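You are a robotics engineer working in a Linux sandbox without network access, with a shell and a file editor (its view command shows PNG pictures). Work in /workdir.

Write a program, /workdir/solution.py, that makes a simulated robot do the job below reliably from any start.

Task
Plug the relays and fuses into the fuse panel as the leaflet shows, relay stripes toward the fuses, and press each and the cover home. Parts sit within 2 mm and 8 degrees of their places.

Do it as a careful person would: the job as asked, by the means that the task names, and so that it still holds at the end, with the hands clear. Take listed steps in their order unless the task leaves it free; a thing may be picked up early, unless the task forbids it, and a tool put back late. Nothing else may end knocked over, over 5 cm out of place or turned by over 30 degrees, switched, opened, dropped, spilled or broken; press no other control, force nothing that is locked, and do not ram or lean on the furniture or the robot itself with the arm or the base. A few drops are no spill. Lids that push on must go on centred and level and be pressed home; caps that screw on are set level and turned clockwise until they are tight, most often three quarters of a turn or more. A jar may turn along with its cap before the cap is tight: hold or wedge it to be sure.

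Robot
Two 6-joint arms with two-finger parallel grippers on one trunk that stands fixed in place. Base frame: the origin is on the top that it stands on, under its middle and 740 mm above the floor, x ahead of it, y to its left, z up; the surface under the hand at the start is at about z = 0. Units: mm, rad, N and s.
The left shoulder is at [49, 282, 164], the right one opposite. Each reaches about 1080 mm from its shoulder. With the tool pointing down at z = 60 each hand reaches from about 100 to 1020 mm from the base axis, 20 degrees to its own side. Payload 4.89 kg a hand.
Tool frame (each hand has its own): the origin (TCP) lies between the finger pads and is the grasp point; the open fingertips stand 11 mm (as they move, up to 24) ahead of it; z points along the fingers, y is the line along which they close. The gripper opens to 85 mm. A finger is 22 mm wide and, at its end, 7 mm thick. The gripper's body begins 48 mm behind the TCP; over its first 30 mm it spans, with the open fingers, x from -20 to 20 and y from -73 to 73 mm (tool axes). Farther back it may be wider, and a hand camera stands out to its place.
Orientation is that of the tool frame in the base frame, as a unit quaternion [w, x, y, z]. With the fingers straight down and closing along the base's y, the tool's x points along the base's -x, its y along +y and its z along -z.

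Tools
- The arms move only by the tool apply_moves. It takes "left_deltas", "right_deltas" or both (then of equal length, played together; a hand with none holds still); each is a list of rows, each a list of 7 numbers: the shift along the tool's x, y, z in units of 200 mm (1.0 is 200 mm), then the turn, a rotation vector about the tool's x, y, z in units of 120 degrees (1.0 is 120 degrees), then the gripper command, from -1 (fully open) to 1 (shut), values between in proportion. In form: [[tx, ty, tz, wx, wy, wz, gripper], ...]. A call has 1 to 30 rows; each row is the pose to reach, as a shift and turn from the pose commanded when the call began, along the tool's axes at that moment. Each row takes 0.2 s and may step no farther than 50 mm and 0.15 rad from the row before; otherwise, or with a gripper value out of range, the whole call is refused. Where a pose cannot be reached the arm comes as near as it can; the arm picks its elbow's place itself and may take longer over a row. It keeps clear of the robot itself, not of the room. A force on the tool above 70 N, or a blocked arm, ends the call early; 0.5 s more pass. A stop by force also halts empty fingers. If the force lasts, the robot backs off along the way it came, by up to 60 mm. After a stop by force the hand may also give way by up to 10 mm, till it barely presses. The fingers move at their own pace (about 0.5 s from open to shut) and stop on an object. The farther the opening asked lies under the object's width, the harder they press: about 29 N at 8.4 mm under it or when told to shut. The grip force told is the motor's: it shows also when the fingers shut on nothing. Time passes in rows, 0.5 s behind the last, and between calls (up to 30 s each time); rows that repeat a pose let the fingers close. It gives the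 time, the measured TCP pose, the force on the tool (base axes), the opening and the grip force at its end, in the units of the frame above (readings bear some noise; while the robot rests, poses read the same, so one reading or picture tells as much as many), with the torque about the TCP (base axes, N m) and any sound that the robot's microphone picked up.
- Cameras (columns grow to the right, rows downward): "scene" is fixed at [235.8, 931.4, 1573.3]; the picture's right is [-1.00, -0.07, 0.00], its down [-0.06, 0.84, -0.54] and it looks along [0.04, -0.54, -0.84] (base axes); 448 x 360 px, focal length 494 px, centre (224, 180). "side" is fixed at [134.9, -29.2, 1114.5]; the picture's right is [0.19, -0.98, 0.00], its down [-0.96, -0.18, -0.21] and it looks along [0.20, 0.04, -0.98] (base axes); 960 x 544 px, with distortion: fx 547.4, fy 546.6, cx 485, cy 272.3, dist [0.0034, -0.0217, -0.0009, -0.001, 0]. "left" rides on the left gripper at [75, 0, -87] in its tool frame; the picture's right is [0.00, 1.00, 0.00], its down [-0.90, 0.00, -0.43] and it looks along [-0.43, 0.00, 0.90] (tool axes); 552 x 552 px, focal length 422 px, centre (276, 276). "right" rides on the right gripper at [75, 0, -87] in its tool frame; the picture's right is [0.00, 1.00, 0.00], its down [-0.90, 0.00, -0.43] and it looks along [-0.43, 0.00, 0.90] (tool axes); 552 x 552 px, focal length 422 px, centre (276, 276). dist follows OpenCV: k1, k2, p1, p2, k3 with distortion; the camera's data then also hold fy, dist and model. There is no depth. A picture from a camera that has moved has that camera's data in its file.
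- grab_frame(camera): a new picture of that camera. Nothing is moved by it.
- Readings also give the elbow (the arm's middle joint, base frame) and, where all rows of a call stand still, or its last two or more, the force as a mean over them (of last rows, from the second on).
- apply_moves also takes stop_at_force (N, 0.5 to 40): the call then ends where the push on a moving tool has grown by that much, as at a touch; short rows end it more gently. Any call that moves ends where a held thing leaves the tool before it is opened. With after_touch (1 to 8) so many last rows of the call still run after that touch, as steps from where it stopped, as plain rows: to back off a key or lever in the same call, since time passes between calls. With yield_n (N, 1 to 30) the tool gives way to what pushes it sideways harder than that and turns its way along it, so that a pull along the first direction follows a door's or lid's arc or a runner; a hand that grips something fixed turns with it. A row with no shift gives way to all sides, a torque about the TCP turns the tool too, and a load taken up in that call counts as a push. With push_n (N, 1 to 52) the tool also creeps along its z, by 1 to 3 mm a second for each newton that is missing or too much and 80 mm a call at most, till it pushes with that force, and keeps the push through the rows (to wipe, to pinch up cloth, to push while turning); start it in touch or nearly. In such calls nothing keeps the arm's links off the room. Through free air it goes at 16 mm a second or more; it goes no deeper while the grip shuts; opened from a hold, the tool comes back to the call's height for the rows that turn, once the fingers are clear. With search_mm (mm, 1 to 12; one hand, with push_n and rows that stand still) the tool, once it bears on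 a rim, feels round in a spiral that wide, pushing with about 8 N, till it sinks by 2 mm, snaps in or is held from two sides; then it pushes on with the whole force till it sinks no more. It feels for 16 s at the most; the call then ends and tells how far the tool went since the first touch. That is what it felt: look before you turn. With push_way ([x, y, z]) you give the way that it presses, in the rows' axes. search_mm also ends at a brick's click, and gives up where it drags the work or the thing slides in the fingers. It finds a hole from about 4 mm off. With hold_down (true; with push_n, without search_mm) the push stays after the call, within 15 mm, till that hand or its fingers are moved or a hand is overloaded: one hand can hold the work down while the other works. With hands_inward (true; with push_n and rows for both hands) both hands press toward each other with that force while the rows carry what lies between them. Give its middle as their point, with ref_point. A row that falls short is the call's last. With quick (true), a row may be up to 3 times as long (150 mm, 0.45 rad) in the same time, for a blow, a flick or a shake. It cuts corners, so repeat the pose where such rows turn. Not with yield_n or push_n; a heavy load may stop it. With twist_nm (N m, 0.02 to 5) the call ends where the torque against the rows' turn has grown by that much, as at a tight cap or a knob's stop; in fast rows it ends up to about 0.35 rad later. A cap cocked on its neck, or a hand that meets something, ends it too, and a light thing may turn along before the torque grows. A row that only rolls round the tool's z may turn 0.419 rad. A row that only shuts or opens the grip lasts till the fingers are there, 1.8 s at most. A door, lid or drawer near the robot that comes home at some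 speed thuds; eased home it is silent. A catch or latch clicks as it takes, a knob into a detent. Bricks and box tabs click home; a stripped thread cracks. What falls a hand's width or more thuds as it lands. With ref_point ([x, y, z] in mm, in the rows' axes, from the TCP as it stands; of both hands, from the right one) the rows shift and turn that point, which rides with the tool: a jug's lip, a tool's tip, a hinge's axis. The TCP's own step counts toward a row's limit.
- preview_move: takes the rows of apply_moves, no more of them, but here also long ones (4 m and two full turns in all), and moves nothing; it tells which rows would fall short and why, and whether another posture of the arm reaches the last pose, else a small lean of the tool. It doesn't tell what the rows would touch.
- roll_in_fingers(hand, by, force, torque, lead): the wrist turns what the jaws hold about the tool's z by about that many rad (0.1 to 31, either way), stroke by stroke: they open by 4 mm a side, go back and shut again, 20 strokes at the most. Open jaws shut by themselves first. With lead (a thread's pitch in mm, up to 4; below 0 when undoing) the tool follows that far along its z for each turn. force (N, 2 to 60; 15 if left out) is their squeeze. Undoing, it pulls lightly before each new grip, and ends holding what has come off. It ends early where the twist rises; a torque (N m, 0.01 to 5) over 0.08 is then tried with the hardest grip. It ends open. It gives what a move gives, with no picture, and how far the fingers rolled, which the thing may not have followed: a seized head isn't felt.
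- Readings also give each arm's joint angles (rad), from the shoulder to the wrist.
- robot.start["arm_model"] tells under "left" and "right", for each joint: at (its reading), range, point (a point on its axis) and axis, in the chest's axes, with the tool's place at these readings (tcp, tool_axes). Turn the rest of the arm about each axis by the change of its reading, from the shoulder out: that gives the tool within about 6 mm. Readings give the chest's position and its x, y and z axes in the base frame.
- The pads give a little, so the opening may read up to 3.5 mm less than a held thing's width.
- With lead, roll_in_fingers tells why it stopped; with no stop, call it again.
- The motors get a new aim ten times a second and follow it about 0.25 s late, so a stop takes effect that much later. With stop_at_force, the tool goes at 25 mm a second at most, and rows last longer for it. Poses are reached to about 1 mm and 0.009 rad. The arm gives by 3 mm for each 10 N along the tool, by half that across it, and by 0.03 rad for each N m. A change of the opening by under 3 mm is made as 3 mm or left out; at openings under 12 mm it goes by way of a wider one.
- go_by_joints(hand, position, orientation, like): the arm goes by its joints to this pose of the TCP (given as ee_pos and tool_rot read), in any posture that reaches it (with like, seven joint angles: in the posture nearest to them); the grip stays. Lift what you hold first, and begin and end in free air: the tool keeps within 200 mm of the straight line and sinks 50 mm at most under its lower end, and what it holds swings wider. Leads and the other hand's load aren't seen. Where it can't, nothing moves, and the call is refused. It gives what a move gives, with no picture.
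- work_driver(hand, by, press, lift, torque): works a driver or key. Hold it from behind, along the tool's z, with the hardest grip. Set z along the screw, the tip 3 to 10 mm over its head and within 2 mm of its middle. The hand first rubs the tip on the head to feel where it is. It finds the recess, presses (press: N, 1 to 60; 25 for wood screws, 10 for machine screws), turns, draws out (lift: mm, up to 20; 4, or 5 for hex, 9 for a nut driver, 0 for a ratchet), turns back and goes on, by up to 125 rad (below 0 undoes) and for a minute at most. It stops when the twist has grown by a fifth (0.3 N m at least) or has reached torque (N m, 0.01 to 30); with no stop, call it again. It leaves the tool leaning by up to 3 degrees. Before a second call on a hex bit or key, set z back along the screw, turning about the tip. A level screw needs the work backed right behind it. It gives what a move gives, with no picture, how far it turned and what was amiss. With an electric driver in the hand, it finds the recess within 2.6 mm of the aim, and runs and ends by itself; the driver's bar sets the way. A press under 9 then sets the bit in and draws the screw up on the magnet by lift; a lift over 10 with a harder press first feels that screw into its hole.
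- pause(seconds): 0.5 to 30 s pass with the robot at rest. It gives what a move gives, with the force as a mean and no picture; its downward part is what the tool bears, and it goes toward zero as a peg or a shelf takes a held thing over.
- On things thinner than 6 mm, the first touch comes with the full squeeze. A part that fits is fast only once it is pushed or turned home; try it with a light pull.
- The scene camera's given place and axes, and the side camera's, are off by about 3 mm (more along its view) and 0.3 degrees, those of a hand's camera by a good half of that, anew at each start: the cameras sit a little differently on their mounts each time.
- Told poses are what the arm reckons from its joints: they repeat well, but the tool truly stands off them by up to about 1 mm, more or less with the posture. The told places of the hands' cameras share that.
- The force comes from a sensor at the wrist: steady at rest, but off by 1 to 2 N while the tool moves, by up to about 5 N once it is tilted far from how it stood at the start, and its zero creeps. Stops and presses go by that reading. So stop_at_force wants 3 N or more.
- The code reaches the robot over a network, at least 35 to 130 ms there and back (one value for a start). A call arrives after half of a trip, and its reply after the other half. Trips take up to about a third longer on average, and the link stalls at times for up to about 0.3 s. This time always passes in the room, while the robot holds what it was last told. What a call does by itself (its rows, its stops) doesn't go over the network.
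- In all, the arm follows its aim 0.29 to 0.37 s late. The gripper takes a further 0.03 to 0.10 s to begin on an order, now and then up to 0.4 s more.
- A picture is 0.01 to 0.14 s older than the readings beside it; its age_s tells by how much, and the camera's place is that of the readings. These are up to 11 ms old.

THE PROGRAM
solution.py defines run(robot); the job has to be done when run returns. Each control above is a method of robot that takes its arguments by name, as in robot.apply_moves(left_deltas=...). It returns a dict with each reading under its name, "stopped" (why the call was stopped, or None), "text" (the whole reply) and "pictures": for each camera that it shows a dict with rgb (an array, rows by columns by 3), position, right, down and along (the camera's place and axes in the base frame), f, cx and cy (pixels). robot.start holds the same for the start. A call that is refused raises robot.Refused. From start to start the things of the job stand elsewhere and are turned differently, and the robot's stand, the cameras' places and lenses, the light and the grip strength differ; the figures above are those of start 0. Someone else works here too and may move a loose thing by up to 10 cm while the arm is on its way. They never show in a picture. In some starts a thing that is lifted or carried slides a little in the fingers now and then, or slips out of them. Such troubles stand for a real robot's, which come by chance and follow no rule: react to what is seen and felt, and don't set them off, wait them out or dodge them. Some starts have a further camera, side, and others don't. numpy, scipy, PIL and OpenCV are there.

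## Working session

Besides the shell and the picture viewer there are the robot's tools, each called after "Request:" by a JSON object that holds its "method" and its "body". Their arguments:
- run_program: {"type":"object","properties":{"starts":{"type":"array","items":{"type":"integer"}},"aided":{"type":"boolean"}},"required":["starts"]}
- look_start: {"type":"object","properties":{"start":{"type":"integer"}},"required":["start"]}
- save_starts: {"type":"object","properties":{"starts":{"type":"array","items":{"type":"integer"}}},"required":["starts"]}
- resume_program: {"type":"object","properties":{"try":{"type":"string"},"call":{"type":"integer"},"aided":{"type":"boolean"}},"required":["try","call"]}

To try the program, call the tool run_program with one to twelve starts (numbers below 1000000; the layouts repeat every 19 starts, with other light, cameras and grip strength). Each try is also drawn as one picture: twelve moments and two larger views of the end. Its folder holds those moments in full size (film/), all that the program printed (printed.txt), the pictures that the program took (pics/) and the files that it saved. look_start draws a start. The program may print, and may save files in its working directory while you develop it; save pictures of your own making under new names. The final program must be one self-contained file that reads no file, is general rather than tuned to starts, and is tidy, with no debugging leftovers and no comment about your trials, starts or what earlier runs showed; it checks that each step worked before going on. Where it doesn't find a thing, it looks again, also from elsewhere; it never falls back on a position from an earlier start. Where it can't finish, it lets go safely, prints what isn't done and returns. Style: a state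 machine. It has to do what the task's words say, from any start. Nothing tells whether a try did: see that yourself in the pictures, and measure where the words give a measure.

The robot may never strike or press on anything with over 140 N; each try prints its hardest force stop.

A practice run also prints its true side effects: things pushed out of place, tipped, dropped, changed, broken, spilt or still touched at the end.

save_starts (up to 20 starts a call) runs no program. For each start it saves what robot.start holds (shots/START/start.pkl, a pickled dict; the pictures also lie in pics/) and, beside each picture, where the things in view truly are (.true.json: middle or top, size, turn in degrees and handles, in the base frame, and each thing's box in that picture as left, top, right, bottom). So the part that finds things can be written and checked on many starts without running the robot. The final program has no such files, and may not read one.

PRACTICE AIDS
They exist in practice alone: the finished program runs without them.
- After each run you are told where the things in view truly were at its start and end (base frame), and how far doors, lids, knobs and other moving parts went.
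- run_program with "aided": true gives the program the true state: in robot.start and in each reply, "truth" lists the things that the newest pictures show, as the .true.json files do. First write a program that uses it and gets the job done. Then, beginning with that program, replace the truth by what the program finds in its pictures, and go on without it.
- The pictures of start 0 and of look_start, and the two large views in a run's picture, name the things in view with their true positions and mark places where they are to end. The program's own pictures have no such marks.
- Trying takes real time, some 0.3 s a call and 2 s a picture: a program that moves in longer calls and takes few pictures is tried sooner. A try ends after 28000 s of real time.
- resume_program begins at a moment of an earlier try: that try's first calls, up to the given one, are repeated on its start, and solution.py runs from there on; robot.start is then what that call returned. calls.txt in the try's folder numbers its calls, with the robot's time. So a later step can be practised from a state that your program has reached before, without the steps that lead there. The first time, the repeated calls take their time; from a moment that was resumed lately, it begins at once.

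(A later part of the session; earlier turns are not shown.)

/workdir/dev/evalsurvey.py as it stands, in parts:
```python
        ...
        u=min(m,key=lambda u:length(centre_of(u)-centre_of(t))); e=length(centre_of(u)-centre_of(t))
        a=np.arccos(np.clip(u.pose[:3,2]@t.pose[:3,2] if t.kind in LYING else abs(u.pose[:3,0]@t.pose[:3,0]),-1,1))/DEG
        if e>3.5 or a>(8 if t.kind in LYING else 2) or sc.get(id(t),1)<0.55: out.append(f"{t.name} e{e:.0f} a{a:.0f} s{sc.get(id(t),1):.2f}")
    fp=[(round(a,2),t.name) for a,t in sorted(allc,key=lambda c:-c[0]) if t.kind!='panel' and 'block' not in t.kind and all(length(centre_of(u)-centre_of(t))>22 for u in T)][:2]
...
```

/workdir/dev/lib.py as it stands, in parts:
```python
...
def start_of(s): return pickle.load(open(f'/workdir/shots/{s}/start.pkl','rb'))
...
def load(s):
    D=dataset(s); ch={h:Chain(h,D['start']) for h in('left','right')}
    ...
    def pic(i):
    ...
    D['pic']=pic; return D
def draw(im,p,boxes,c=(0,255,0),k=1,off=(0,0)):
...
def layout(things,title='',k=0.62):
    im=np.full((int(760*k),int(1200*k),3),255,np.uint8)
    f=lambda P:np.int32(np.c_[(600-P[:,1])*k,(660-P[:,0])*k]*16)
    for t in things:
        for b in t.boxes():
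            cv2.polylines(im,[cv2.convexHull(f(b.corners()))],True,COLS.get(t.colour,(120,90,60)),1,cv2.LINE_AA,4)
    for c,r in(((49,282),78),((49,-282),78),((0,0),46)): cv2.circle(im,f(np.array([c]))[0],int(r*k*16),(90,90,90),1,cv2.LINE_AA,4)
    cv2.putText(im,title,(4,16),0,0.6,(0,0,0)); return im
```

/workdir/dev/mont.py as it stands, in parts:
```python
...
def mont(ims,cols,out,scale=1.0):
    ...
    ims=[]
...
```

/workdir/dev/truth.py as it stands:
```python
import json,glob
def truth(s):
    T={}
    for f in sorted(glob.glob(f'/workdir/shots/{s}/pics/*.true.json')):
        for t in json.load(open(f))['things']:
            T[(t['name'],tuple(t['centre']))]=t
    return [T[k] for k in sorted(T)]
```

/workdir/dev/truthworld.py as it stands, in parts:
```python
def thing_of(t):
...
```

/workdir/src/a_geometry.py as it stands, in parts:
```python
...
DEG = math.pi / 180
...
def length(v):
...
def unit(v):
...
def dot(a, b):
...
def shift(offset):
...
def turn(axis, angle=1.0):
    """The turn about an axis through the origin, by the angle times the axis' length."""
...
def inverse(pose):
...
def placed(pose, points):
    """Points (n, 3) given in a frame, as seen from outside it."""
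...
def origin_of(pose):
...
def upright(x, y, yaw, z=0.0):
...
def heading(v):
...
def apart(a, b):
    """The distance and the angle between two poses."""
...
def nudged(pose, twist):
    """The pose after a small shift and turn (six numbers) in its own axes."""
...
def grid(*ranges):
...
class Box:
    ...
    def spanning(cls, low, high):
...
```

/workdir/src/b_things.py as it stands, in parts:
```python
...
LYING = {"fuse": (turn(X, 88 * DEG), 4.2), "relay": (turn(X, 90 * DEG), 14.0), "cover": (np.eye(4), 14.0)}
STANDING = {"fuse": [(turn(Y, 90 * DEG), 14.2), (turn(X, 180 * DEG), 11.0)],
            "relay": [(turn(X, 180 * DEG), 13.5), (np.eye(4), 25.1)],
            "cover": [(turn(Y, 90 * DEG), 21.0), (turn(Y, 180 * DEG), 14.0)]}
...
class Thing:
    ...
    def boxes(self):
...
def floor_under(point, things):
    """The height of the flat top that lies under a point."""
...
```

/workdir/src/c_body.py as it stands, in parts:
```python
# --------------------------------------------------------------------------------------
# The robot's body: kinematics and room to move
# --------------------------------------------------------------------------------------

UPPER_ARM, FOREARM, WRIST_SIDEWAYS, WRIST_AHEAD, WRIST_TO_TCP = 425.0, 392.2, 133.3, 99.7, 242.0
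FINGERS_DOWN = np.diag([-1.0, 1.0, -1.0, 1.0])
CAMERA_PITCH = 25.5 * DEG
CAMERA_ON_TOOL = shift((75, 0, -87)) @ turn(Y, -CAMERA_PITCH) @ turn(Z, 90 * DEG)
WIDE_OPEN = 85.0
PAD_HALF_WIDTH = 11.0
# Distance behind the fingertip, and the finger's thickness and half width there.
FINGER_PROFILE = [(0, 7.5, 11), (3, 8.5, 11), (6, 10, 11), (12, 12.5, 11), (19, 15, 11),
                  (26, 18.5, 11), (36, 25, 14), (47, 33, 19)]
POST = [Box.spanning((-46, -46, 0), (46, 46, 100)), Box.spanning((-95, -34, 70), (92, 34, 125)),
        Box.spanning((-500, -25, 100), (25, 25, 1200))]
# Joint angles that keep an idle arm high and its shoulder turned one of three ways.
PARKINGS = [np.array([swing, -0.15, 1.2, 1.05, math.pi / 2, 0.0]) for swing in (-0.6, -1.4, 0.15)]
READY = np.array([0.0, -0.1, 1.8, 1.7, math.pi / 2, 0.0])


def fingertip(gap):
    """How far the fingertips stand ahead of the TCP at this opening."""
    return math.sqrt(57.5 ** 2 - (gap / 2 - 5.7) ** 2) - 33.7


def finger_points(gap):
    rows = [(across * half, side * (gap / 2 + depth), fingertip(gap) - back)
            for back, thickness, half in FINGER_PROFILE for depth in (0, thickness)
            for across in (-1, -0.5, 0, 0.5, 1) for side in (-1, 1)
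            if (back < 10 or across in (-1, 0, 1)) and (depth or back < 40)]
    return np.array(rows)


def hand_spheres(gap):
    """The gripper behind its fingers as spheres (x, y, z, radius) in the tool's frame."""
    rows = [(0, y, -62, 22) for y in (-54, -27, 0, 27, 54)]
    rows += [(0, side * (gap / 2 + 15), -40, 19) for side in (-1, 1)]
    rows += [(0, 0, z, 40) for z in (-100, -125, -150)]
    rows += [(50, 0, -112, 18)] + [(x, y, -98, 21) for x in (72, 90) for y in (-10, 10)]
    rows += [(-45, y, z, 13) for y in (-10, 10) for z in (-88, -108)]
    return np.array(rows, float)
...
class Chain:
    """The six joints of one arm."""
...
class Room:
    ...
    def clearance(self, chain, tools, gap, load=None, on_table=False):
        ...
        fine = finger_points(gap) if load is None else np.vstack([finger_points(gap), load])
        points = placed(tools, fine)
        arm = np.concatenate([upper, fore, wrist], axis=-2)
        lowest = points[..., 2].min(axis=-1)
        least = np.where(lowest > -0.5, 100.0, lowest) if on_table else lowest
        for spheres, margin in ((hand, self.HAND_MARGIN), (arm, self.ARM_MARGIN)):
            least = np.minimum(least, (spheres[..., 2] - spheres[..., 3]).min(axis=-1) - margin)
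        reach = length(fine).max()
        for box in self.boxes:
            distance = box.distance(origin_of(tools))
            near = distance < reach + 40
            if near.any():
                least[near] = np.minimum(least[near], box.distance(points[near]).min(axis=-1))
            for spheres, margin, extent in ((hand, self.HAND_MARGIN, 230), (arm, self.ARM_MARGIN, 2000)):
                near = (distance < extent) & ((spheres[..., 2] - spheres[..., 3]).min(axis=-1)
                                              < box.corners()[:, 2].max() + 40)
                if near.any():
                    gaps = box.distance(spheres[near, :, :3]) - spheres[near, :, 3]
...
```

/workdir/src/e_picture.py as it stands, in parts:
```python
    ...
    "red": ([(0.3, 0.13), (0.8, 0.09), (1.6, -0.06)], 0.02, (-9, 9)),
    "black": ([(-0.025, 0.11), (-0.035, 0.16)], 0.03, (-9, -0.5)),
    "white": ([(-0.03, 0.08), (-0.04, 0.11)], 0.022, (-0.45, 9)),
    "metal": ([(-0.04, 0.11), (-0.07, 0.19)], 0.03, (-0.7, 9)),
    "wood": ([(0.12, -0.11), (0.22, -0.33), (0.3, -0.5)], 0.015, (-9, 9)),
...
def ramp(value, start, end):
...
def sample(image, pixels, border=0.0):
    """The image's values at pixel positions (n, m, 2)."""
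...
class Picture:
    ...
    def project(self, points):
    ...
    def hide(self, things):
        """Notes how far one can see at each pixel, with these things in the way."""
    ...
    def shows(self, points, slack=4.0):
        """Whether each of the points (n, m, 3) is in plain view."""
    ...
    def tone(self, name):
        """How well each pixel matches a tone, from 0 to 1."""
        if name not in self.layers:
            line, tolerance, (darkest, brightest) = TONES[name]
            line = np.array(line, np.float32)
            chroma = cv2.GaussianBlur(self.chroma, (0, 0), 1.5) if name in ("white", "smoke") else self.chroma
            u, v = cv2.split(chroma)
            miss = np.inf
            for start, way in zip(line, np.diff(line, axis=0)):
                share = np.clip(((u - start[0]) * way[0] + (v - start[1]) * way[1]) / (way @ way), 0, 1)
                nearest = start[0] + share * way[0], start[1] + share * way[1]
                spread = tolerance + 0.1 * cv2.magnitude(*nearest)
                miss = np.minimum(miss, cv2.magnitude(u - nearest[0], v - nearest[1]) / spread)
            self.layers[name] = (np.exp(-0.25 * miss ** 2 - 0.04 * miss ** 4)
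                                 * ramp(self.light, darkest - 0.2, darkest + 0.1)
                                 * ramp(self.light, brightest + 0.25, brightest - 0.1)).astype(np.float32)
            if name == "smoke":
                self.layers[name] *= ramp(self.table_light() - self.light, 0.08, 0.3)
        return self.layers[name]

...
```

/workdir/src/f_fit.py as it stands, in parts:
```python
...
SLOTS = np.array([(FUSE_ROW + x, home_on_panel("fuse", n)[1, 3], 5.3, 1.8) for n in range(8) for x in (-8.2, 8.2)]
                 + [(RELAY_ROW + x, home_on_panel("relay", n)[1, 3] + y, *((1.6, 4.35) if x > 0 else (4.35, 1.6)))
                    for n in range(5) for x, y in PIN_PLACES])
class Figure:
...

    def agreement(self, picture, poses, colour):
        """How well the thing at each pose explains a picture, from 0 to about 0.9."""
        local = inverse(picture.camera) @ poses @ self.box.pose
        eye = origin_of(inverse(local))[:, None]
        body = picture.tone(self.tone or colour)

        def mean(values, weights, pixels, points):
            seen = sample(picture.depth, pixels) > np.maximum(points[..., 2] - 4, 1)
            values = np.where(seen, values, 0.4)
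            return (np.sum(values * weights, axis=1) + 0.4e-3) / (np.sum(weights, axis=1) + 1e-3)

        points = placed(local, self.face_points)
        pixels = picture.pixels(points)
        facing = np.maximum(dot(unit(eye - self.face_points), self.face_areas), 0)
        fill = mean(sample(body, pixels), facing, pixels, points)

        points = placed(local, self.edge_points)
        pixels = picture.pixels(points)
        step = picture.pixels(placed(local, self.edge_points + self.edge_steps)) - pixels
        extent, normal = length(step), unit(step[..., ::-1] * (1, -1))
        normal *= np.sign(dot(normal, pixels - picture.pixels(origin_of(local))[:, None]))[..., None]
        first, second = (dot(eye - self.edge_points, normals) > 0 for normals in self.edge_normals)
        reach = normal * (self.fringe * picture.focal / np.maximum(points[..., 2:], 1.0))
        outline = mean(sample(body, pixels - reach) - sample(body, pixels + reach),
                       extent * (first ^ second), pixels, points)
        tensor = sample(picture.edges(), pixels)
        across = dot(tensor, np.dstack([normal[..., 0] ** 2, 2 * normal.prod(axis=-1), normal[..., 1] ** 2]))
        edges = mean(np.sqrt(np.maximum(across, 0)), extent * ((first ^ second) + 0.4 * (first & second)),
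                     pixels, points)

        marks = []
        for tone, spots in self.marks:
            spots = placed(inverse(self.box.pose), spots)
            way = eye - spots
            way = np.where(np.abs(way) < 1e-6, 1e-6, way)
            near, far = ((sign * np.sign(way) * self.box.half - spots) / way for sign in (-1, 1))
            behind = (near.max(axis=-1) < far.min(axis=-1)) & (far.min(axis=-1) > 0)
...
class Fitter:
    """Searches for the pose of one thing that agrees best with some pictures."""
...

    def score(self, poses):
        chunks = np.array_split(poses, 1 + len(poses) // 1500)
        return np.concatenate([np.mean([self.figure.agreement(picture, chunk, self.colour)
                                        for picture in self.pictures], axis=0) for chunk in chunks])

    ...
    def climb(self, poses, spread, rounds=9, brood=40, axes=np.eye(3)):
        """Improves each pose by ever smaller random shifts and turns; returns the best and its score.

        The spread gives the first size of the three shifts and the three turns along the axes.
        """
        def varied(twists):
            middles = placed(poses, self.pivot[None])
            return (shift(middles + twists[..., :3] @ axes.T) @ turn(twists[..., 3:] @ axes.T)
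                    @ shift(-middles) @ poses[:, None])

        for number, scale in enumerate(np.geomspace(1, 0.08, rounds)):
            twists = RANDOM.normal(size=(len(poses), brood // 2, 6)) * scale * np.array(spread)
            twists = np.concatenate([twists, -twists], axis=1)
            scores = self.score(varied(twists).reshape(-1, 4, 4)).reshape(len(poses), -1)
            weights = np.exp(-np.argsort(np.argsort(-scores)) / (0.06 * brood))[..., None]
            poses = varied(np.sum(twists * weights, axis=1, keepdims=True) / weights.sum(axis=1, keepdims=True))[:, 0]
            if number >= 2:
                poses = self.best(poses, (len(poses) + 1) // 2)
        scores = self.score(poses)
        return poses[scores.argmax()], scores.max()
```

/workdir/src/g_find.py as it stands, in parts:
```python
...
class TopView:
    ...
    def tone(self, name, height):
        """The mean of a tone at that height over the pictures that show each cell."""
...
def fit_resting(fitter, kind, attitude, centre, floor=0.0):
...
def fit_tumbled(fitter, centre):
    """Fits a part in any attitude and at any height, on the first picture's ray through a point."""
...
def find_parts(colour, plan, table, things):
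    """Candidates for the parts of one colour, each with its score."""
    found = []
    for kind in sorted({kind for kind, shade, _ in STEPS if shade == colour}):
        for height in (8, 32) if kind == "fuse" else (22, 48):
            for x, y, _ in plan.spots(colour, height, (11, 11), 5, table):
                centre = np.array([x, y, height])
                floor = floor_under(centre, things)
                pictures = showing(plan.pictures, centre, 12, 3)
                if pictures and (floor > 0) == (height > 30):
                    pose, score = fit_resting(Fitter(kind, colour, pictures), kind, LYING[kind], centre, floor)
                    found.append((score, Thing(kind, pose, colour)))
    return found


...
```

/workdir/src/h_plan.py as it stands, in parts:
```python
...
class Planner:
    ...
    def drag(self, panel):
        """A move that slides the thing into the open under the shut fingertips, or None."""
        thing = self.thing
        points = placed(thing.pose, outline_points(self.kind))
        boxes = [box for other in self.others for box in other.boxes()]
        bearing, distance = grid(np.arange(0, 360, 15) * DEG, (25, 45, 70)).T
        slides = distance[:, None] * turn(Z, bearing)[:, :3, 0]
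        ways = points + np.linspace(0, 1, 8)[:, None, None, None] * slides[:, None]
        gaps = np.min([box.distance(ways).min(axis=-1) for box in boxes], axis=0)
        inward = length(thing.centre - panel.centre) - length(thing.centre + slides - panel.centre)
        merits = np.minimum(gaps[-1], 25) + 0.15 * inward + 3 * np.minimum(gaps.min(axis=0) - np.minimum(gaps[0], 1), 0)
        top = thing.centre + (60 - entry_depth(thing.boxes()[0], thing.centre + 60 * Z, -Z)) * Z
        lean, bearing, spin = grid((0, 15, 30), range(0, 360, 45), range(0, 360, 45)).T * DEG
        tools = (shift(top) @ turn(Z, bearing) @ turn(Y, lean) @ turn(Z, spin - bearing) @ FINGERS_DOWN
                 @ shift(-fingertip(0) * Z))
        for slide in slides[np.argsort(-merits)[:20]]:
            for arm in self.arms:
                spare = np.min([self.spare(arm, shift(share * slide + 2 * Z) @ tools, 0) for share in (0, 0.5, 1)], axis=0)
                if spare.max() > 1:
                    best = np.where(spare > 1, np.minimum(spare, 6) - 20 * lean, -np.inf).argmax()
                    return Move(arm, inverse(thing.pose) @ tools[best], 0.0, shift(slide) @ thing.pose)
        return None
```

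View /workdir/work/m.png

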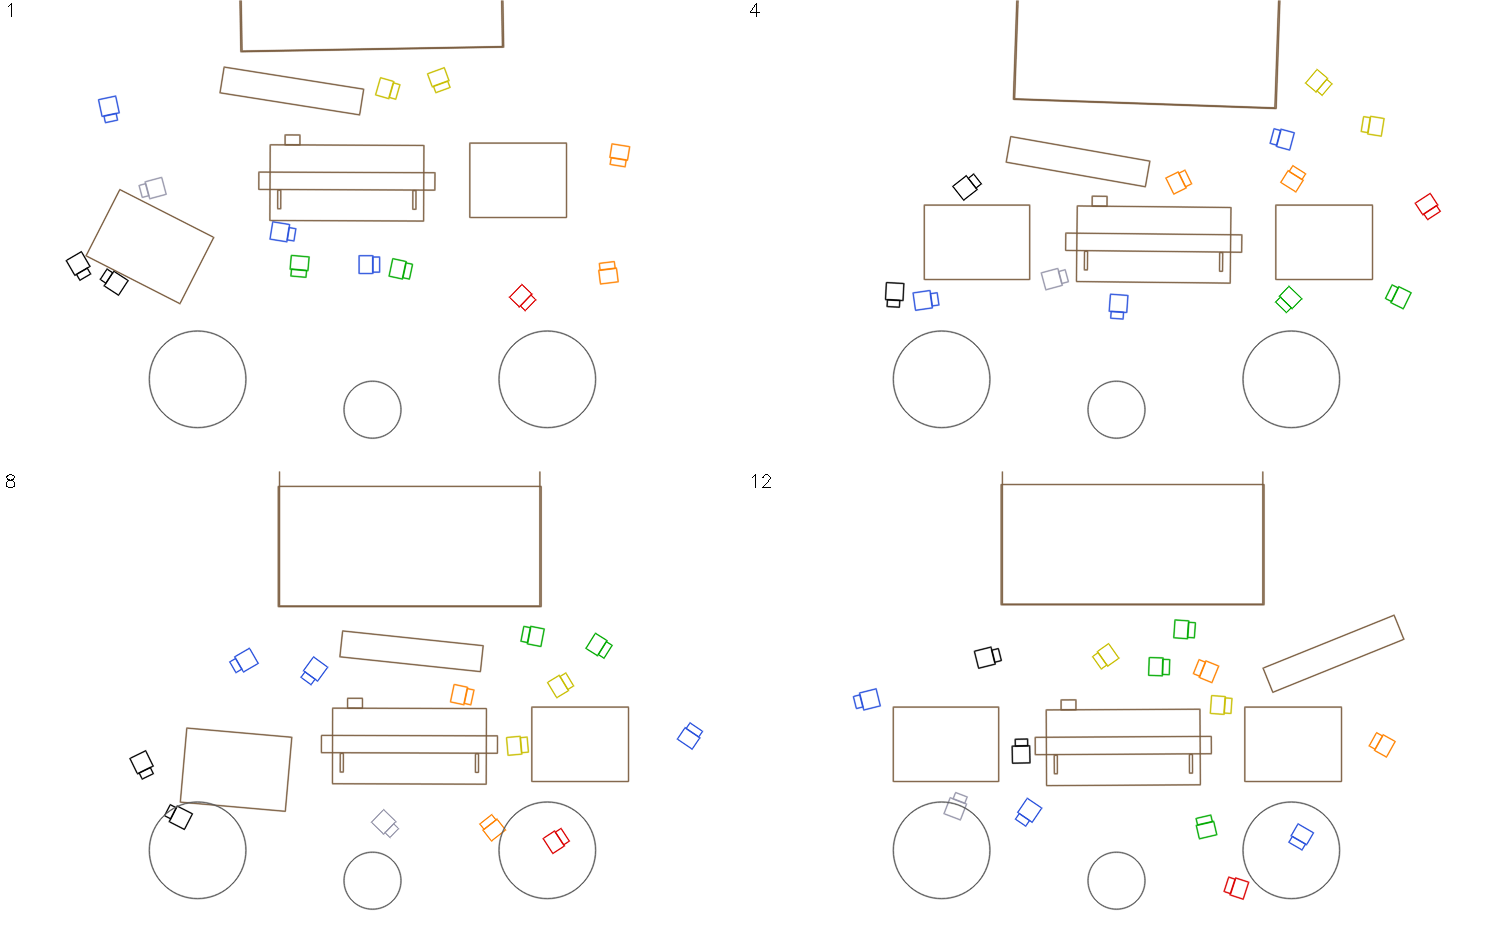

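```bash
cd /workdir; cat > work/t1.py <<'E'
exec(open('/workdir/dev/lib.py').read())
for s in list(range(19))+[27,31]:
    st=start_of(s); print(s,Chain('left',st).base.round(),Chain('right',st).base.round(),'side' in st['pictures'],end=' | ')
print(); print(Chain('left',st).limits.T)
ims=[]
D=load(8)
for i,l in enumerate(D['log']):
    if l['tag']=='survey':
        p=D['pic'](i); uv,d=p.project(np.array([[40,0,60.]]))
        if (np.abs(uv-276)<230).all(): ims.append(draw(p.rgb.copy(),p,POST))
mont(ims[:3],3,'work/m.png',0.9)
E
OMP_NUM_THREADS=1 python3 work/t1.py
```

```text
0 [ 60. 420. 164.] [  60. -420.  164.] True | 1 [ 60. 420. 164.] [  60. -420.  164.] True | 2 [ 60. 420. 164.] [  60. -420.  164.] True | 3 [ 60. 420. 164.] [  60. -420.  164.] True | 4 [ 60. 420. 164.] [  60. -420.  164.] True | 5 [ 60. 420. 164.] [  60. -420.  164.] True | 6 [ 60. 420. 164.] [  60. -420.  164.] True | 7 [ 60. 420. 164.] [  60. -420.  164.] True | 8 [ 60. 420. 164.] [  60. -420.  164.] True | 9 [ 60. 420. 164.] [  60. -420.  164.] True | 10 [ 60. 420. 164.] [  60. -420.  164.] True | 11 [ 60. 420. 164.] [  60. -420.  164.] True | 12 [ 60. 420. 164.] [  60. -420.  164.] True | 13 [ 60. 420. 164.] [  60. -420.  164.] True | 14 [ 60. 420. 164.] [  60. -420.  164.] True | 15 [ 60. 420. 164.] [  60. -420.  164.] True | 16 [ 60. 420. 164.] [  60. -420.  164.] True | 17 [ 60. 420. 164.] [  60. -420.  164.] True | 18 [ 60. 420. 164.] [  60. -420.  164.] True | 27 [ 60. 420. 164.] [  60. -420.  164.] True | 31 [ 60. 420. 164.] [  60. -420.  164.] True | 
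[[-2.97 -1.66  0.03 -1.15 -2.97 -3.05]
 [ 2.97  1.95  2.86  4.76  2.97  3.05]]
```

View /workdir/work/m.png

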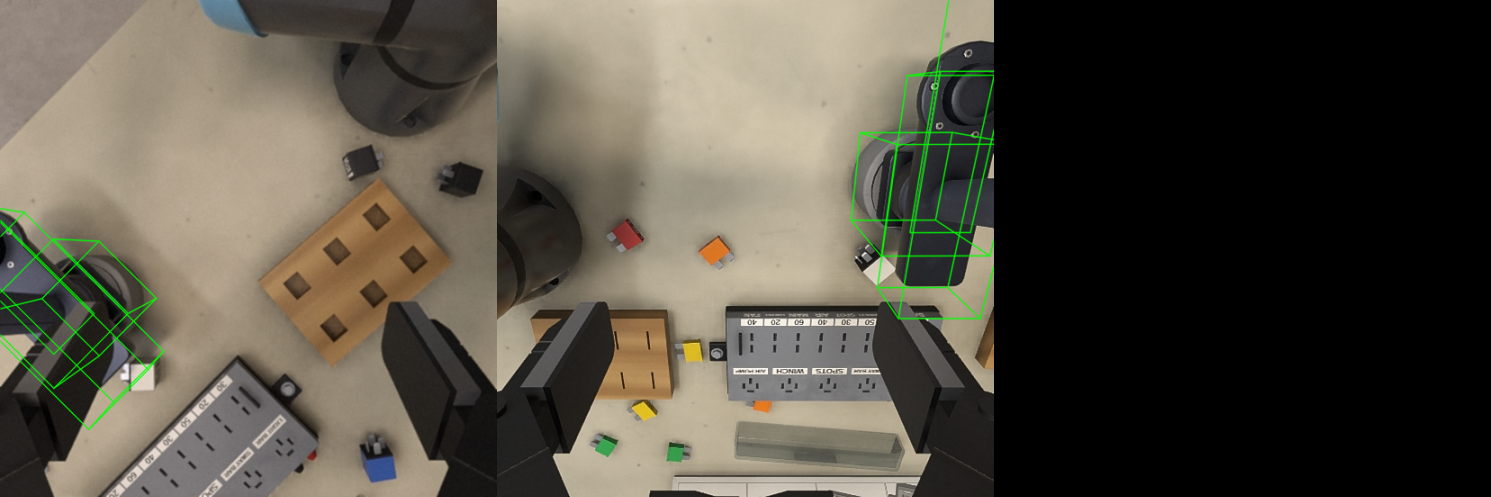

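```bash
cd /workdir; sed -i 's/((49,282),78),((49,-282),78)/((60,420),78),((60,-420),78)/' dev/lib.py; cat > work/t1.py <<'E'
exec(open('/workdir/dev/lib.py').read())
ims=[]
B=[Box.spanning((-20,-24,78),(88,24,112))]
for s in (8,6,5,12,4):
  D=load(s)
  for i,l in enumerate(D['log']):
        c=np.array(l['pic']['position']); 
        p=D['pic'](i); uv,d=p.project(np.array([[60,0,90.]]))
        if (np.abs(uv-276)<215).all() and uv[0,1]<380 and d[0]<420:
            k=d[0]/422*1/0.5
            w=int(330/k); im=cv2.resize(cv2.getRectSubPix(p.rgb,(w,w),tuple(map(float,uv[0]-0.5))),(330,330),interpolation=cv2.INTER_CUBIC)
            im=np.uint8(255*(im/255.)**0.6)
            draw(im,p,B,k=330/w,off=uv[0]-w/2); cv2.putText(im,f'{s}:{i} {p.eye.round()}',(2,12),0,0.45,(255,255,0)); ims.append(im)
print(len(ims)); mont(ims[:12],4,'work/m.png',1)
E
OMP_NUM_THREADS=1 python3 work/t1.py
```

```text
4
```

View /workdir/work/m.png

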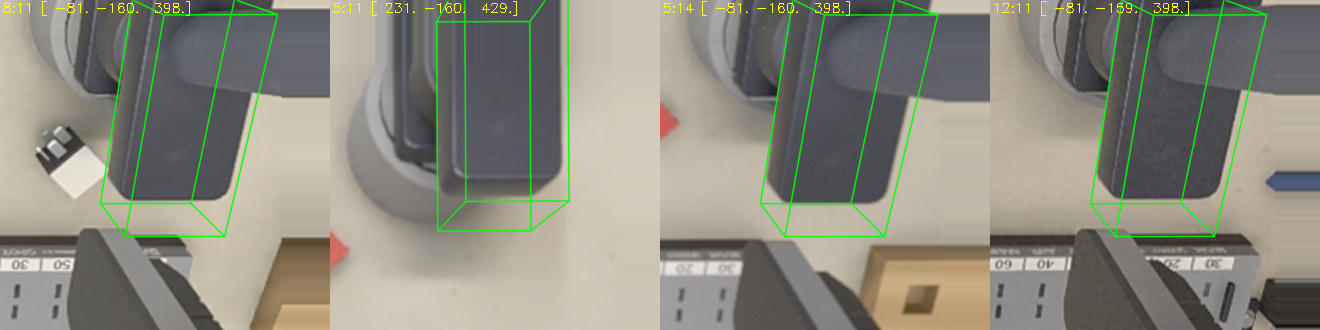

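```bash
cd /workdir; python3 - <<'E'
p='src/c_body.py'; s=open(p).read()
s=s.replace('''POST = [Box.spanning((-46, -46, 0), (46, 46, 100)), Box.spanning((-95, -34, 70), (92, 34, 125)),
        Box.spanning((-500, -25, 100), (25, 25, 1200))]''','''POST = [Box.spanning((-44, -44, 0), (44, 44, 70)), Box.spanning((-95, -34, 60), (38, 34, 110)),
        Box.spanning((-20, -25, 84), (77, 25, 114)), Box.spanning((-500, -25, 100), (25, 25, 1200))]''')
s=s.replace("        for box in self.boxes:\n            distance","        for box in POST + self.boxes:\n            distance")
open(p,'w').write(s)
p='src/h_plan.py'; s=open(p).read()
s=s.replace("grid((0, 15, 30), range(0, 360, 45), range(0, 360, 45)).T * DEG","grid((0, 18, 36, 52), range(0, 360, 30), range(0, 360, 45)).T * DEG")
s=s.replace('''                 @ shift(-fingertip(0) * Z))
''','''                 @ shift(-fingertip(0) * Z))
        tips = placed(tools, finger_points(0))
        lowest = np.exp(tips[..., 2].min(axis=-1, keepdims=True) - tips[..., 2])[..., None]
        tools = shift(top - np.sum(tips * lowest, axis=1) / lowest.sum(axis=1)) @ tools
''')
open(p,'w').write(s)

p='src/e_picture.py'; s=open(p).read()
s=s.replace('''    "black": ([(-0.025, 0.11), (-0.035, 0.16)], 0.03, (-9, -0.5)),
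''','''    "black": ([(-0.025, 0.11), (-0.035, 0.16)], 0.03, (-9, -0.5)),
    "dark": ([(0.03, -0.04), (-0.035, 0.16)], 0.04, (-9, -1.15)),
''')
s=s.replace('''            if name == "smoke":
''','''            if name == "black":
                self.layers[name] = np.maximum(self.layers[name], self.tone("dark"))
            if name == "smoke":
''')
open(p,'w').write(s)

p='src/f_fit.py'; s=open(p).read()
s=s.replace('''    def agreement(self, picture, poses, colour):
        """How well the thing at each pose explains a picture, from 0 to about 0.9."""
''','''    def agreement(self, picture, poses, colour, unseen):
        """How well the thing at each pose explains a picture, from 0 to about 0.9.

        What is hidden counts as unseen. White shows only where it faces up: elsewhere it
        takes on the table's colour.
        """
''')
s=s.replace('''            values = np.where(seen, values, 0.4)
            return (np.sum(values * weights, axis=1) + 0.4e-3) / (np.sum(weights, axis=1) + 1e-3)
''','''            values = np.where(seen, values, unseen)
            return (np.sum(values * weights, axis=1) + 1e-3 * unseen) / (np.sum(weights, axis=1) + 1e-3)

        def toned(normals):
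            return dot(poses[:, None, 2, :3], unit(normals)) > (0.55 if colour == "white" else -2)
''')
s=s.replace("self.face_areas), 0)\n","self.face_areas), 0) * toned(self.face_areas)\n")
s=s.replace('''        normal *= np.sign(dot(normal, pixels - picture.pixels(origin_of(local))[:, None]))[..., None]
        first, second = (dot(eye - self.edge_points, normals) > 0 for normals in self.edge_normals)
        reach = normal * (self.fringe * picture.focal / np.maximum(points[..., 2:], 1.0))
        outline = mean(sample(body, pixels - reach) - sample(body, pixels + reach),
                       extent * (first ^ second), pixels, points)
''','''        first, second = (dot(eye - self.edge_points, normals) > 0 for normals in self.edge_normals)
        sides = first & toned(self.edge_normals[0]), second & toned(self.edge_normals[1])
        outward = np.where(sides[0][..., None], *self.edge_normals[::-1])
        normal *= np.sign(dot(normal, picture.pixels(placed(local, self.edge_points + outward)) - pixels))[..., None]
        reach = normal * (self.fringe * picture.focal / np.maximum(points[..., 2:], 1.0))
        outline = mean(sample(body, pixels - reach) - sample(body, pixels + reach),
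                       extent * (sides[0] ^ sides[1]), pixels, points)
''')
s=s.replace('''    def score(self, poses):
        chunks = np.array_split(poses, 1 + len(poses) // 1500)
        return np.concatenate([np.mean([self.figure.agreement(picture, chunk, self.colour)
''','''    def score(self, poses, unseen=0.4):
        chunks = np.array_split(poses, 1 + len(poses) // 1500)
        return np.concatenate([np.mean([self.figure.agreement(picture, chunk, self.colour, unseen)
''')
s=s.replace('''        scores = self.score(poses)
        return poses[scores.argmax()], scores.max()
''','''        scores = self.score(poses)
        return poses[scores.argmax()], scores.max()

    def evidence(self, pose):
        """The score of what is in view at a pose, lowered where that is little."""
        low, high = (self.score(pose[None], unseen)[0] for unseen in (0.0, 1.0))
        return low / (0.1 + 0.9 * (1 + low - high))
''')
open(p,'w').write(s)

p='src/g_find.py'; s=open(p).read()
s=s.replace('''                    pose, score = fit_resting(Fitter(kind, colour, pictures), kind, LYING[kind], centre, floor)
                    found.append((score, Thing(kind, pose, colour)))
''','''                    fitter = Fitter(kind, colour, pictures)
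                    attitudes = [LYING[kind]] + STANDING[kind][:kind == "relay"]
                    fits = [fit_resting(fitter, kind, attitude, centre, floor) for attitude in attitudes]
                    pose = max(fits, key=lambda fit: fit[1])[0]
                    found.append((fitter.evidence(pose), Thing(kind, pose, colour)))
''')
s+='''

# --------------------------------------------------------------------------------------
# Measuring things from close by
# --------------------------------------------------------------------------------------

def rectified(picture, pose, low, high, cell):
    """The brightness on a patch of a frame's x-y plane, where it is in view, and its points."""
    spots = np.dstack(np.meshgrid(*(np.arange(a, b + cell / 2, cell) for a, b in zip(low, high)), indexing="ij"))
    points = placed(pose, np.dstack([spots, np.zeros(spots.shape[:2])]))
    return sample(picture.light, picture.project(points)[0]), picture.shows(points, 8), spots


def sight_slots(picture, panel):
    """The numbers of the slots that a picture shows clearly, and their pixel positions."""
    cell, search = 0.25, 24
    light, shown, spots = rectified(picture, panel, (-56, -122), (56, 122), cell)
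    dark = cv2.morphologyEx(light, cv2.MORPH_BLACKHAT, np.ones((25, 25), np.uint8)) * shown
    excesses = [(np.abs(spots - slot[:2]) - slot[2:]).max(axis=-1) for slot in SLOTS]
    pattern = np.float32(np.min(excesses, axis=0) < 0)[search:-search, search:-search]
    answer = cv2.matchTemplate(dark, pattern - cv2.blur(pattern, (17, 17)), cv2.TM_CCORR)
    offset = np.array(np.unravel_index(answer.argmax(), answer.shape)) - search
    numbers, middles = [], []
    for number, excess in enumerate(excesses):
        window = np.roll(excess < 1.5, offset, axis=(0, 1))
        weights = np.clip(dark[window] / (np.percentile(dark[window], 85) + 1e-6) - 0.35, 0, 0.3) / 0.3
        share = weights.sum() / (excess < 0).sum()
        if shown[window].all() and np.percentile(dark[window], 85) > 0.2 and 0.6 < share < 1.4:
            numbers.append(number)
            middles.append((*weights @ spots[window] / weights.sum(), 0))
    return numbers, picture.project(placed(panel, np.reshape(middles, (-1, 3))))[0]


def measure_panel(pictures, panel):
    """The panel's pose and the error of the camera's mounting, from the slots in one hand's pictures."""
    sightings = [(picture, *sight_slots(picture, panel)) for picture in pictures]
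    sightings = [sighting for sighting in sightings if len(sighting[1]) >= 10]
    if len(sightings) < 3:
        return None
    spreads = np.r_[10, 10, 0.05, [1.2] * 3, [0.003] * 3, [0.35] * 3 * len(sightings)]

    def residuals(scaled):
        values = scaled * spreads
        slots = placed(panel @ upright(*values[:3]), np.c_[SLOTS[:, :2], np.zeros(len(SLOTS))])
        misses = [picture.pixels(placed(inverse(shift(sway) @ nudged(picture.told, values[3:9])), slots[numbers])) - pixels
                  for (picture, numbers, pixels), sway in zip(sightings, values[9:].reshape(-1, 3))]
        misses = np.concatenate(misses).ravel() / 0.5
        return np.r_[misses / (1 + (misses / 2) ** 2) ** 0.25, scaled]

    values = least_squares(residuals, np.zeros(len(spreads))).x * spreads
    return panel @ upright(*values[:3]), values[3:9]


def examine(thing, pictures, others):
    """Fits a thing afresh around its place, in whatever attitude it has. Returns its pose and the evidence."""
    kind, centre = thing.kind, thing.centre
    fitter = Fitter(kind, thing.colour, pictures)
    floor = floor_under(centre, others)
    fits = [fit_resting(fitter, kind, LYING[kind], centre, floor)]
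    if fits[0][1] < 0.66:
        fits += [fit_resting(fitter, kind, attitude, centre, floor) for attitude in STANDING[kind]]
    pose, score = max(fits, key=lambda fit: fit[1])
    fits = [fitter.climb(np.array([pose] * 2), (1.5, 1.5, 2, 0.12, 0.12, 0.06), rounds=12)]
    if fits[0][1] < 0.64 and kind != "cover":
        fits.append(fit_tumbled(fitter, centre))
    tumbled, better = max(fits, key=lambda fit: fit[1])
    distance, angle = apart(pose @ shift(fitter.pivot), tumbled @ shift(fitter.pivot))
    if better > score + 0.045 and (distance > 3.5 or angle > 0.15):
        pose = tumbled
    return pose, fitter.evidence(pose)


def stripe_roll(relay, pictures):
    """By how much a relay's pose must be turned about its axis to have the stripe at -x; None if unclear."""
    contrasts = np.zeros(4)
    for picture, quarter in itertools.product(pictures, range(4)):
        if unit(picture.eye - origin_of(relay.pose)) @ relay.pose[:3, 2] > 0.3:
            light, shown, _ = rectified(picture, relay.pose @ turn(Z, quarter * 90 * DEG), (-15, -8), (-4, 8), 0.5)
            light = -light if relay.colour == "white" else light
            ridge = np.minimum(light[6:-6] - light[:-12], light[6:-6] - light[12:])
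            ridge = np.where(shown[6:-6] & shown[:-12] & shown[12:], ridge, 0)
            contrasts[quarter] += max(np.percentile(ridge, 20, axis=1).max(), 0)
    second, best = np.sort(contrasts)[-2:]
    return contrasts.argmax() * 90 * DEG if best > 0.12 + 2 * second else None
'''
open(p,'w').write(s)
E
sed -i 's/Plan(P)/TopView(P)/g; s/centre_of(\([a-z]*\))/\1.centre/g' dev/evalsurvey.py
sed -i 's/ if t.kind in LYING else abs/ if t.kind in ("fuse","relay") else abs/; s/(8 if t.kind in LYING else 2)/(8 if t.kind in ("fuse","relay") else 2)/' dev/evalsurvey.py
export OMP_NUM_THREADS=1; python3 dev/evalsurvey.py "(0,1,2,3,4,5,6)" & python3 dev/evalsurvey.py "(8,9,10,12,13,18)"; wait
```

```text
8 18 [-170. -732.] [721. 558.] [1.1 4.3 5.6] ['panel [220. -60.] -0.2 0.62'] FP [(0.54, 'black relay'), (0.53, 'black relay')]
0 18 [ -50. -678.] [811. 555.] [1.1 4.3 6.1] ['panel [371. -61.] 0.0 0.69'] FP [(0.53, 'red fuse'), (0.51, 'white relay')]
1 18 [ -50. -576.] [808. 654.] [1.  4.  6.2] ['panel [369.  41.] -0.2 0.72'] FP [(0.55, 'red fuse'), (0.54, 'cover')]
9 18 [ -56. -673.] [812. 661.] [1.  4.3 6.5] ['panel [369.  41.] -0.3 0.72'] FP [(0.56, 'red fuse'), (0.47, 'cover')]
2 18 [ -98. -720.] [769. 555.] [1.  4.1 5.5] ['panel [321. -60.] -0.0 0.70'] FP [(0.56, 'white relay'), (0.52, 'white relay')]
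10 18 [ -64. -674.] [865. 780.] [1.  4.3 6.3] ['panel [369.  38.] 0.0 0.67', 'orange fuse e12 a168 s0.66', 'white relay e4 a0 s0.61'] FP [(0.53, 'white relay'), (0.52, 'red fuse')]
3 18 [-105. -730.] [768. 511.] [0.9 3.9 5.6] ['panel [ 320. -112.] 0.1 0.76', 'blue relay e1 a4 s0.51', 'blue relay e18 a90 s0.23'] FP [(0.54, 'white relay'), (0.52, 'green fuse')]
12 18 [-179. -628.] [702. 609.] [1.  3.8 5.1] ['panel [218. -11.] 0.2 0.67'] FP [(0.56, 'black relay'), (0.53, 'red fuse')]
4 18 [-170. -669.] [715. 555.] [0.9 3.8 5.4] ['panel [269. -60.] -0.6 0.62', 'red fuse e4 a1 s0.82'] FP [(0.54, 'cover'), (0.54, 'white relay')]
13 18 [ -50. -537.] [808. 777.] [0.9 3.7 5.4] ['panel [370. 141.] 0.1 0.69', 'white relay e1 a180 s0.68'] FP [(0.52, 'cover'), (0.51, 'white relay')]
5 18 [-170. -780.] [859. 507.] [1.2 4.  5.1] ['panel [ 221. -111.] 0.1 0.68'] FP [(0.49, 'red fuse'), (0.49, 'white relay')]
18 18 [ -53. -669.] [808. 654.] [0.9 3.6 5.5] ['panel [368.  41.] 0.5 0.68', 'relay block e4 a1 s0.77', 'cover e4 a0 s0.67', 'green fuse e4 a0 s0.80', 'blue relay e4 a0 s0.76', 'white relay e4 a1 s0.68', 'blue relay e5 a0 s0.67', 'black relay e4 a0 s0.65', 'black relay e6 a23 s0.61'] FP [(0.57, 'red fuse'), (0.51, 'white relay')]
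6 18 [-170. -723.] [664. 504.] [0.9 3.6 5.7] ['panel [ 222. -109.] 0.3 0.64'] FP [(0.48, 'white relay'), (0.47, 'cover')]
```

```bash
cd /workdir; cat > dev/evalclose.py <<'E'
exec(open('/workdir/dev/lib.py').read())
for s in eval(sys.argv[1]):
    D=load(s); things=pickle.load(open(f'work/things{s}.pkl','rb')); T=[thing_of(t) for t in D['truth']]
    panel=[t for t in things if t.kind=='panel'][0]; err={}; out=[]; t0=time.time()
    for h in('left','right'):
        P=[D['pic'](i) for i,l in enumerate(D['log']) if l['tag']=='panel' and l['cam']==h]
        r=measure_panel(P,panel.pose)
        if r is None: out.append(f'{h} BA failed {len(P)}'); err[h]=np.zeros(6); continue
        err[h]=r[1]; out.append(f"{h[0]}{[len(sight_slots(p,panel.pose)[0]) for p in P]}{r[0][:2,3].round(1)}{heading(r[0][:3,0])/DEG:.2f} e{length(r[1][:3]):.1f}")
    print(s,*out,f'{time.time()-t0:.0f}s'); out=[]; es=[]; t0=time.time()
    for i,l in enumerate(D['log']):
        if not l['tag'].startswith('near'): continue
        idx=[i]+([i+1] if i+1<len(D['log']) and D['log'][i+1]['tag'].startswith('oblique') else [])
        P=[D['pic'](j) for j in idx]
        for p in P: p.camera=nudged(p.told,err[l['cam']])
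        name=l['tag'][5:]
        if name=='cover': continue
        u=min([t for t in T if t.name==name],key=lambda t:length(P[0].project(t.centre[None])[0][0]-276))
        th=min([t for t in things if t.name==name],key=lambda t:length(t.centre-u.centre))
        others=[t for t in things if t is not th]
        for p in P: p.hide(others)
        pose,ev=examine(th,P,others); n=Thing(th.kind,pose,th.colour)
        e=n.centre-u.centre; a=np.arccos(np.clip(pose[:3,2]@u.pose[:3,2],-1,1))/DEG
        roll=''
        if th.kind=='relay':
            r=stripe_roll(n,P); roll='?' if r is None else f'{np.arccos(np.clip((pose@turn(Z,r))[:3,0]@u.pose[:3,0],-1,1))/DEG:.0f}'
        es.append((length(e),a,ev))
        if length(e)>2 or a>4 or ev<0.6 or (roll and (roll=='?' or int(roll)>8)): out.append(f"{name}:e{e.round(1)} a{a:.0f} s{ev:.2f} r{roll} n{len(P)};")
    print('   med',np.median(es,0),f'{time.time()-t0:.0f}s',*out,flush=True)
E
export OMP_NUM_THREADS=1; python3 dev/evalclose.py "(0,1,2,3,4,5,6)" > work/o1.txt & python3 dev/evalclose.py "(8,9,10,12,13,18)" > work/o2.txt; wait; cat work/o1.txt work/o2.txt
```

```text
0 l[35, 26, 30, 34][370.6 -58.3]-0.03 e1.9 r[34, 26, 30, 36][369.8 -59.5]-0.08 e1.0 16s
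   med [0.71 0.37 0.8 ] 5s black relay:e[ 0.1  2.3 -0.2] a0 s0.73 r0 n2;
1 l[36, 27, 32, 34][371.2  40.5]-0.12 e1.2 r[31, 27, 32, 36][370.2  40.1]-0.18 e1.7 16s
   med [0.8  0.69 0.82] 5s black relay:e[ 2.1 -0.1 -0.2] a90 s0.72 r? n1;
2 l[36, 28, 29, 35][320.6 -59.6]0.06 e2.1 r[33, 28, 29, 36][320.7 -60.4]-0.07 e3.8 16s
   med [0.89 0.84 0.81] 6s black relay:e[ 0.8 -0.3 -0.2] a0 s0.53 r0 n2;
3 l[35, 29, 29, 36][ 318.6 -110.7]-0.03 e4.7 r[33, 28, 29, 36][ 320.  -110.9]-0.02 e0.7 16s
   med [0.99 0.41 0.82] 5s blue relay:e[ -0.8 -23.2  -4.9] a20 s0.49 r? n2;
4 l[35, 28, 29, 35][270.3 -59. ]-0.11 e1.9 r[35, 28, 29, 36][269.7 -59.5]-0.03 e3.8 14s
   med [0.95 1.06 0.81] 4s blue relay:e[ 0.8  1.1 -0.2] a0 s0.82 r? n1;
5 l[35, 28, 29, 36][ 220.6 -109.4]-0.06 e2.8 r[35, 28, 29, 36][ 219.6 -110.1]0.13 e1.6 15s
   med [0.85 0.56 0.8 ] 4s
6 l[35, 28, 29, 36][ 220.9 -109.7]-0.11 e3.8 r[35, 28, 29, 36][ 220.5 -109.7]-0.03 e1.5 15s
   med [0.79 0.34 0.78] 6s black relay:e[ 0.4 -0.2 -0.2] a1 s0.58 r1 n2; black relay:e[-0.   0.1 -0.7] a90 s0.61 r? n2; blue relay:e[ 1.3  1.1 -0.2] a0 s0.79 r? n2;
8 l[35, 28, 29, 36][221.7 -59.9]0.10 e3.3 r[35, 28, 29, 36][220.2 -59.6]0.00 e2.2 16s
   med [1.05 0.69 0.78] 6s black relay:e[ 1.   0.  -0.2] a179 s0.63 r? n1; black relay:e[ 1.9  0.6 -0.2] a2 s0.60 r2 n2;
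9 l[35, 23, 33, 33][368.5  40.2]-0.10 e1.7 r[32, 23, 33, 35][369.2  40.3]-0.00 e2.7 15s
   med [0.84 0.4  0.79] 5s
10 l[36, 27, 29, 35][368.9  39. ]-0.00 e3.9 r[33, 27, 30, 36][370.5  38.7]-0.04 e1.3 16s
   med [1.51 0.32 0.82] 4s orange fuse:e[ -4.4 -10.5  -0.6] a156 s0.84 r n2; blue relay:e[-1.3 -0.3 -0.2] a0 s0.80 r? n1; white relay:e[-1.9 -1.2 -0.2] a3 s0.67 r? n1;
12 l[36, 28, 29, 35][218.7 -10.6]-0.01 e2.2 r[33, 27, 29, 36][219.5 -10.5]0.04 e1.6 15s
   med [1.33 0.95 0.77] 6s green fuse:e[-49.3   1.2  65.4] a122 s0.18 r n2; white relay:e[-2.2 -0.  -0.2] a0 s0.76 r? n1;
13 l[35, 28, 29, 34][369.5 140.5]-0.06 e2.4 r[33, 28, 29, 35][369.  139.6]0.14 e1.7 14s
   med [0.93 0.32 0.82] 4s white relay:e[-0.2  1.   0.5] a90 s0.74 r90 n2;
18 l[35, 25, 33, 34][369.   41.2]0.07 e0.9 r[32, 25, 33, 36][369.3  40.2]0.02 e2.1 15s
   med [0.94 0.81 0.77] 6s green fuse:e[-1.5  1.4  0.1] a0 s0.77 r n2; black relay:e[ 1.4 -3.5  0.9] a11 s0.62 r? n2;
```

```bash
cd /workdir; python3 - <<'E'
p='src/g_find.py'; s=open(p).read()
a=s.index('def sight_slots'); b=s.index('def measure_panel')
s=s[:a]+'''def sight_slots(picture, panel):
    """The numbers of the slots that a picture shows clearly, and their pixel positions."""
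    cell, search, low = 0.25, 24, np.array([-56, -122])
    light, shown, spots = rectified(picture, panel, low, -low, cell)
    dark = cv2.morphologyEx(light, cv2.MORPH_BLACKHAT, np.ones((25, 25), np.uint8)) * shown

    def window(slot, margin=0.0, offset=0):
        first, last = (np.round((slot[:2] + sign * (slot[2:] + margin) - low) / cell).astype(int) + offset
                       for sign in (-1, 1))
        return slice(first[0], last[0] + 1), slice(first[1], last[1] + 1)

    pattern = np.zeros_like(dark)
    for slot in SLOTS:
        pattern[window(slot)] = 1
    pattern = (pattern - cv2.blur(pattern, (17, 17)))[search:-search, search:-search]
    answer = cv2.matchTemplate(dark, pattern, cv2.TM_CCORR)
    offset = np.array(np.unravel_index(answer.argmax(), answer.shape)) - search
    numbers, middles = [], []
    for number, slot in enumerate(SLOTS):
        around = window(slot, 1.5, offset)
        contrast = np.percentile(dark[around], 85)
        weights = ramp(dark[around] / (contrast + 1e-6), 0.35, 0.65).ravel()
        if shown[around].all() and contrast > 0.2 and 0.6 < weights.sum() * cell ** 2 / (4 * slot[2] * slot[3]) < 1.4:
            numbers.append(number)
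            middles.append((*weights @ spots[around].reshape(-1, 2) / weights.sum(), 0))
    return numbers, picture.project(placed(panel, np.reshape(middles, (-1, 3))))[0]


'''+s[b:]
open(p,'w').write(s)
E
cat > work/t1.py <<'E'
exec(open('/workdir/dev/lib.py').read())
ims=[]
for s,name,k in ((1,'black relay',0),(1,'black relay',1),(2,'black relay',0),(2,'black relay',1),(3,'blue relay',0),(3,'blue relay',1),(6,'black relay',0),(6,'black relay',1),(8,'black relay',0),(10,'orange fuse',0),(10,'orange fuse',1),(18,'black relay',0)):
    D=load(s); things=pickle.load(open(f'work/things{s}.pkl','rb')); T=[thing_of(t) for t in D['truth']]
    i=[i for i,l in enumerate(D['log']) if l['tag']=='near '+name][k]
    idx=[i]+([i+1] if i+1<len(D['log']) and D['log'][i+1]['tag'].startswith('oblique') else [i])
    P=[D['pic'](j) for j in idx]
    u=min([t for t in T if t.name==name],key=lambda t:length(P[0].project(t.centre[None])[0][0]-276))
    others=[t for t in things if length(t.centre-u.centre)>20]
    for p in P: p.hide(others)
    pose,ev=examine(u,P,others); n=Thing(u.kind,pose,u.colour)
    for p in P:
        uv=p.project(u.centre[None])[0][0]; im=cv2.getRectSubPix(p.rgb,(180,180),tuple(map(float,uv-0.5)))
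        im=np.uint8(255*(im/255.)**0.7); draw(im,p,n.boxes(),off=uv-90); cv2.putText(im,f'{s} {ev:.2f}',(2,12),0,0.45,(255,255,0)); ims.append(im)
mont(ims,8,'work/m.png',1)
E
OMP_NUM_THREADS=1 python3 work/t1.py
```

```text
(no output)
```

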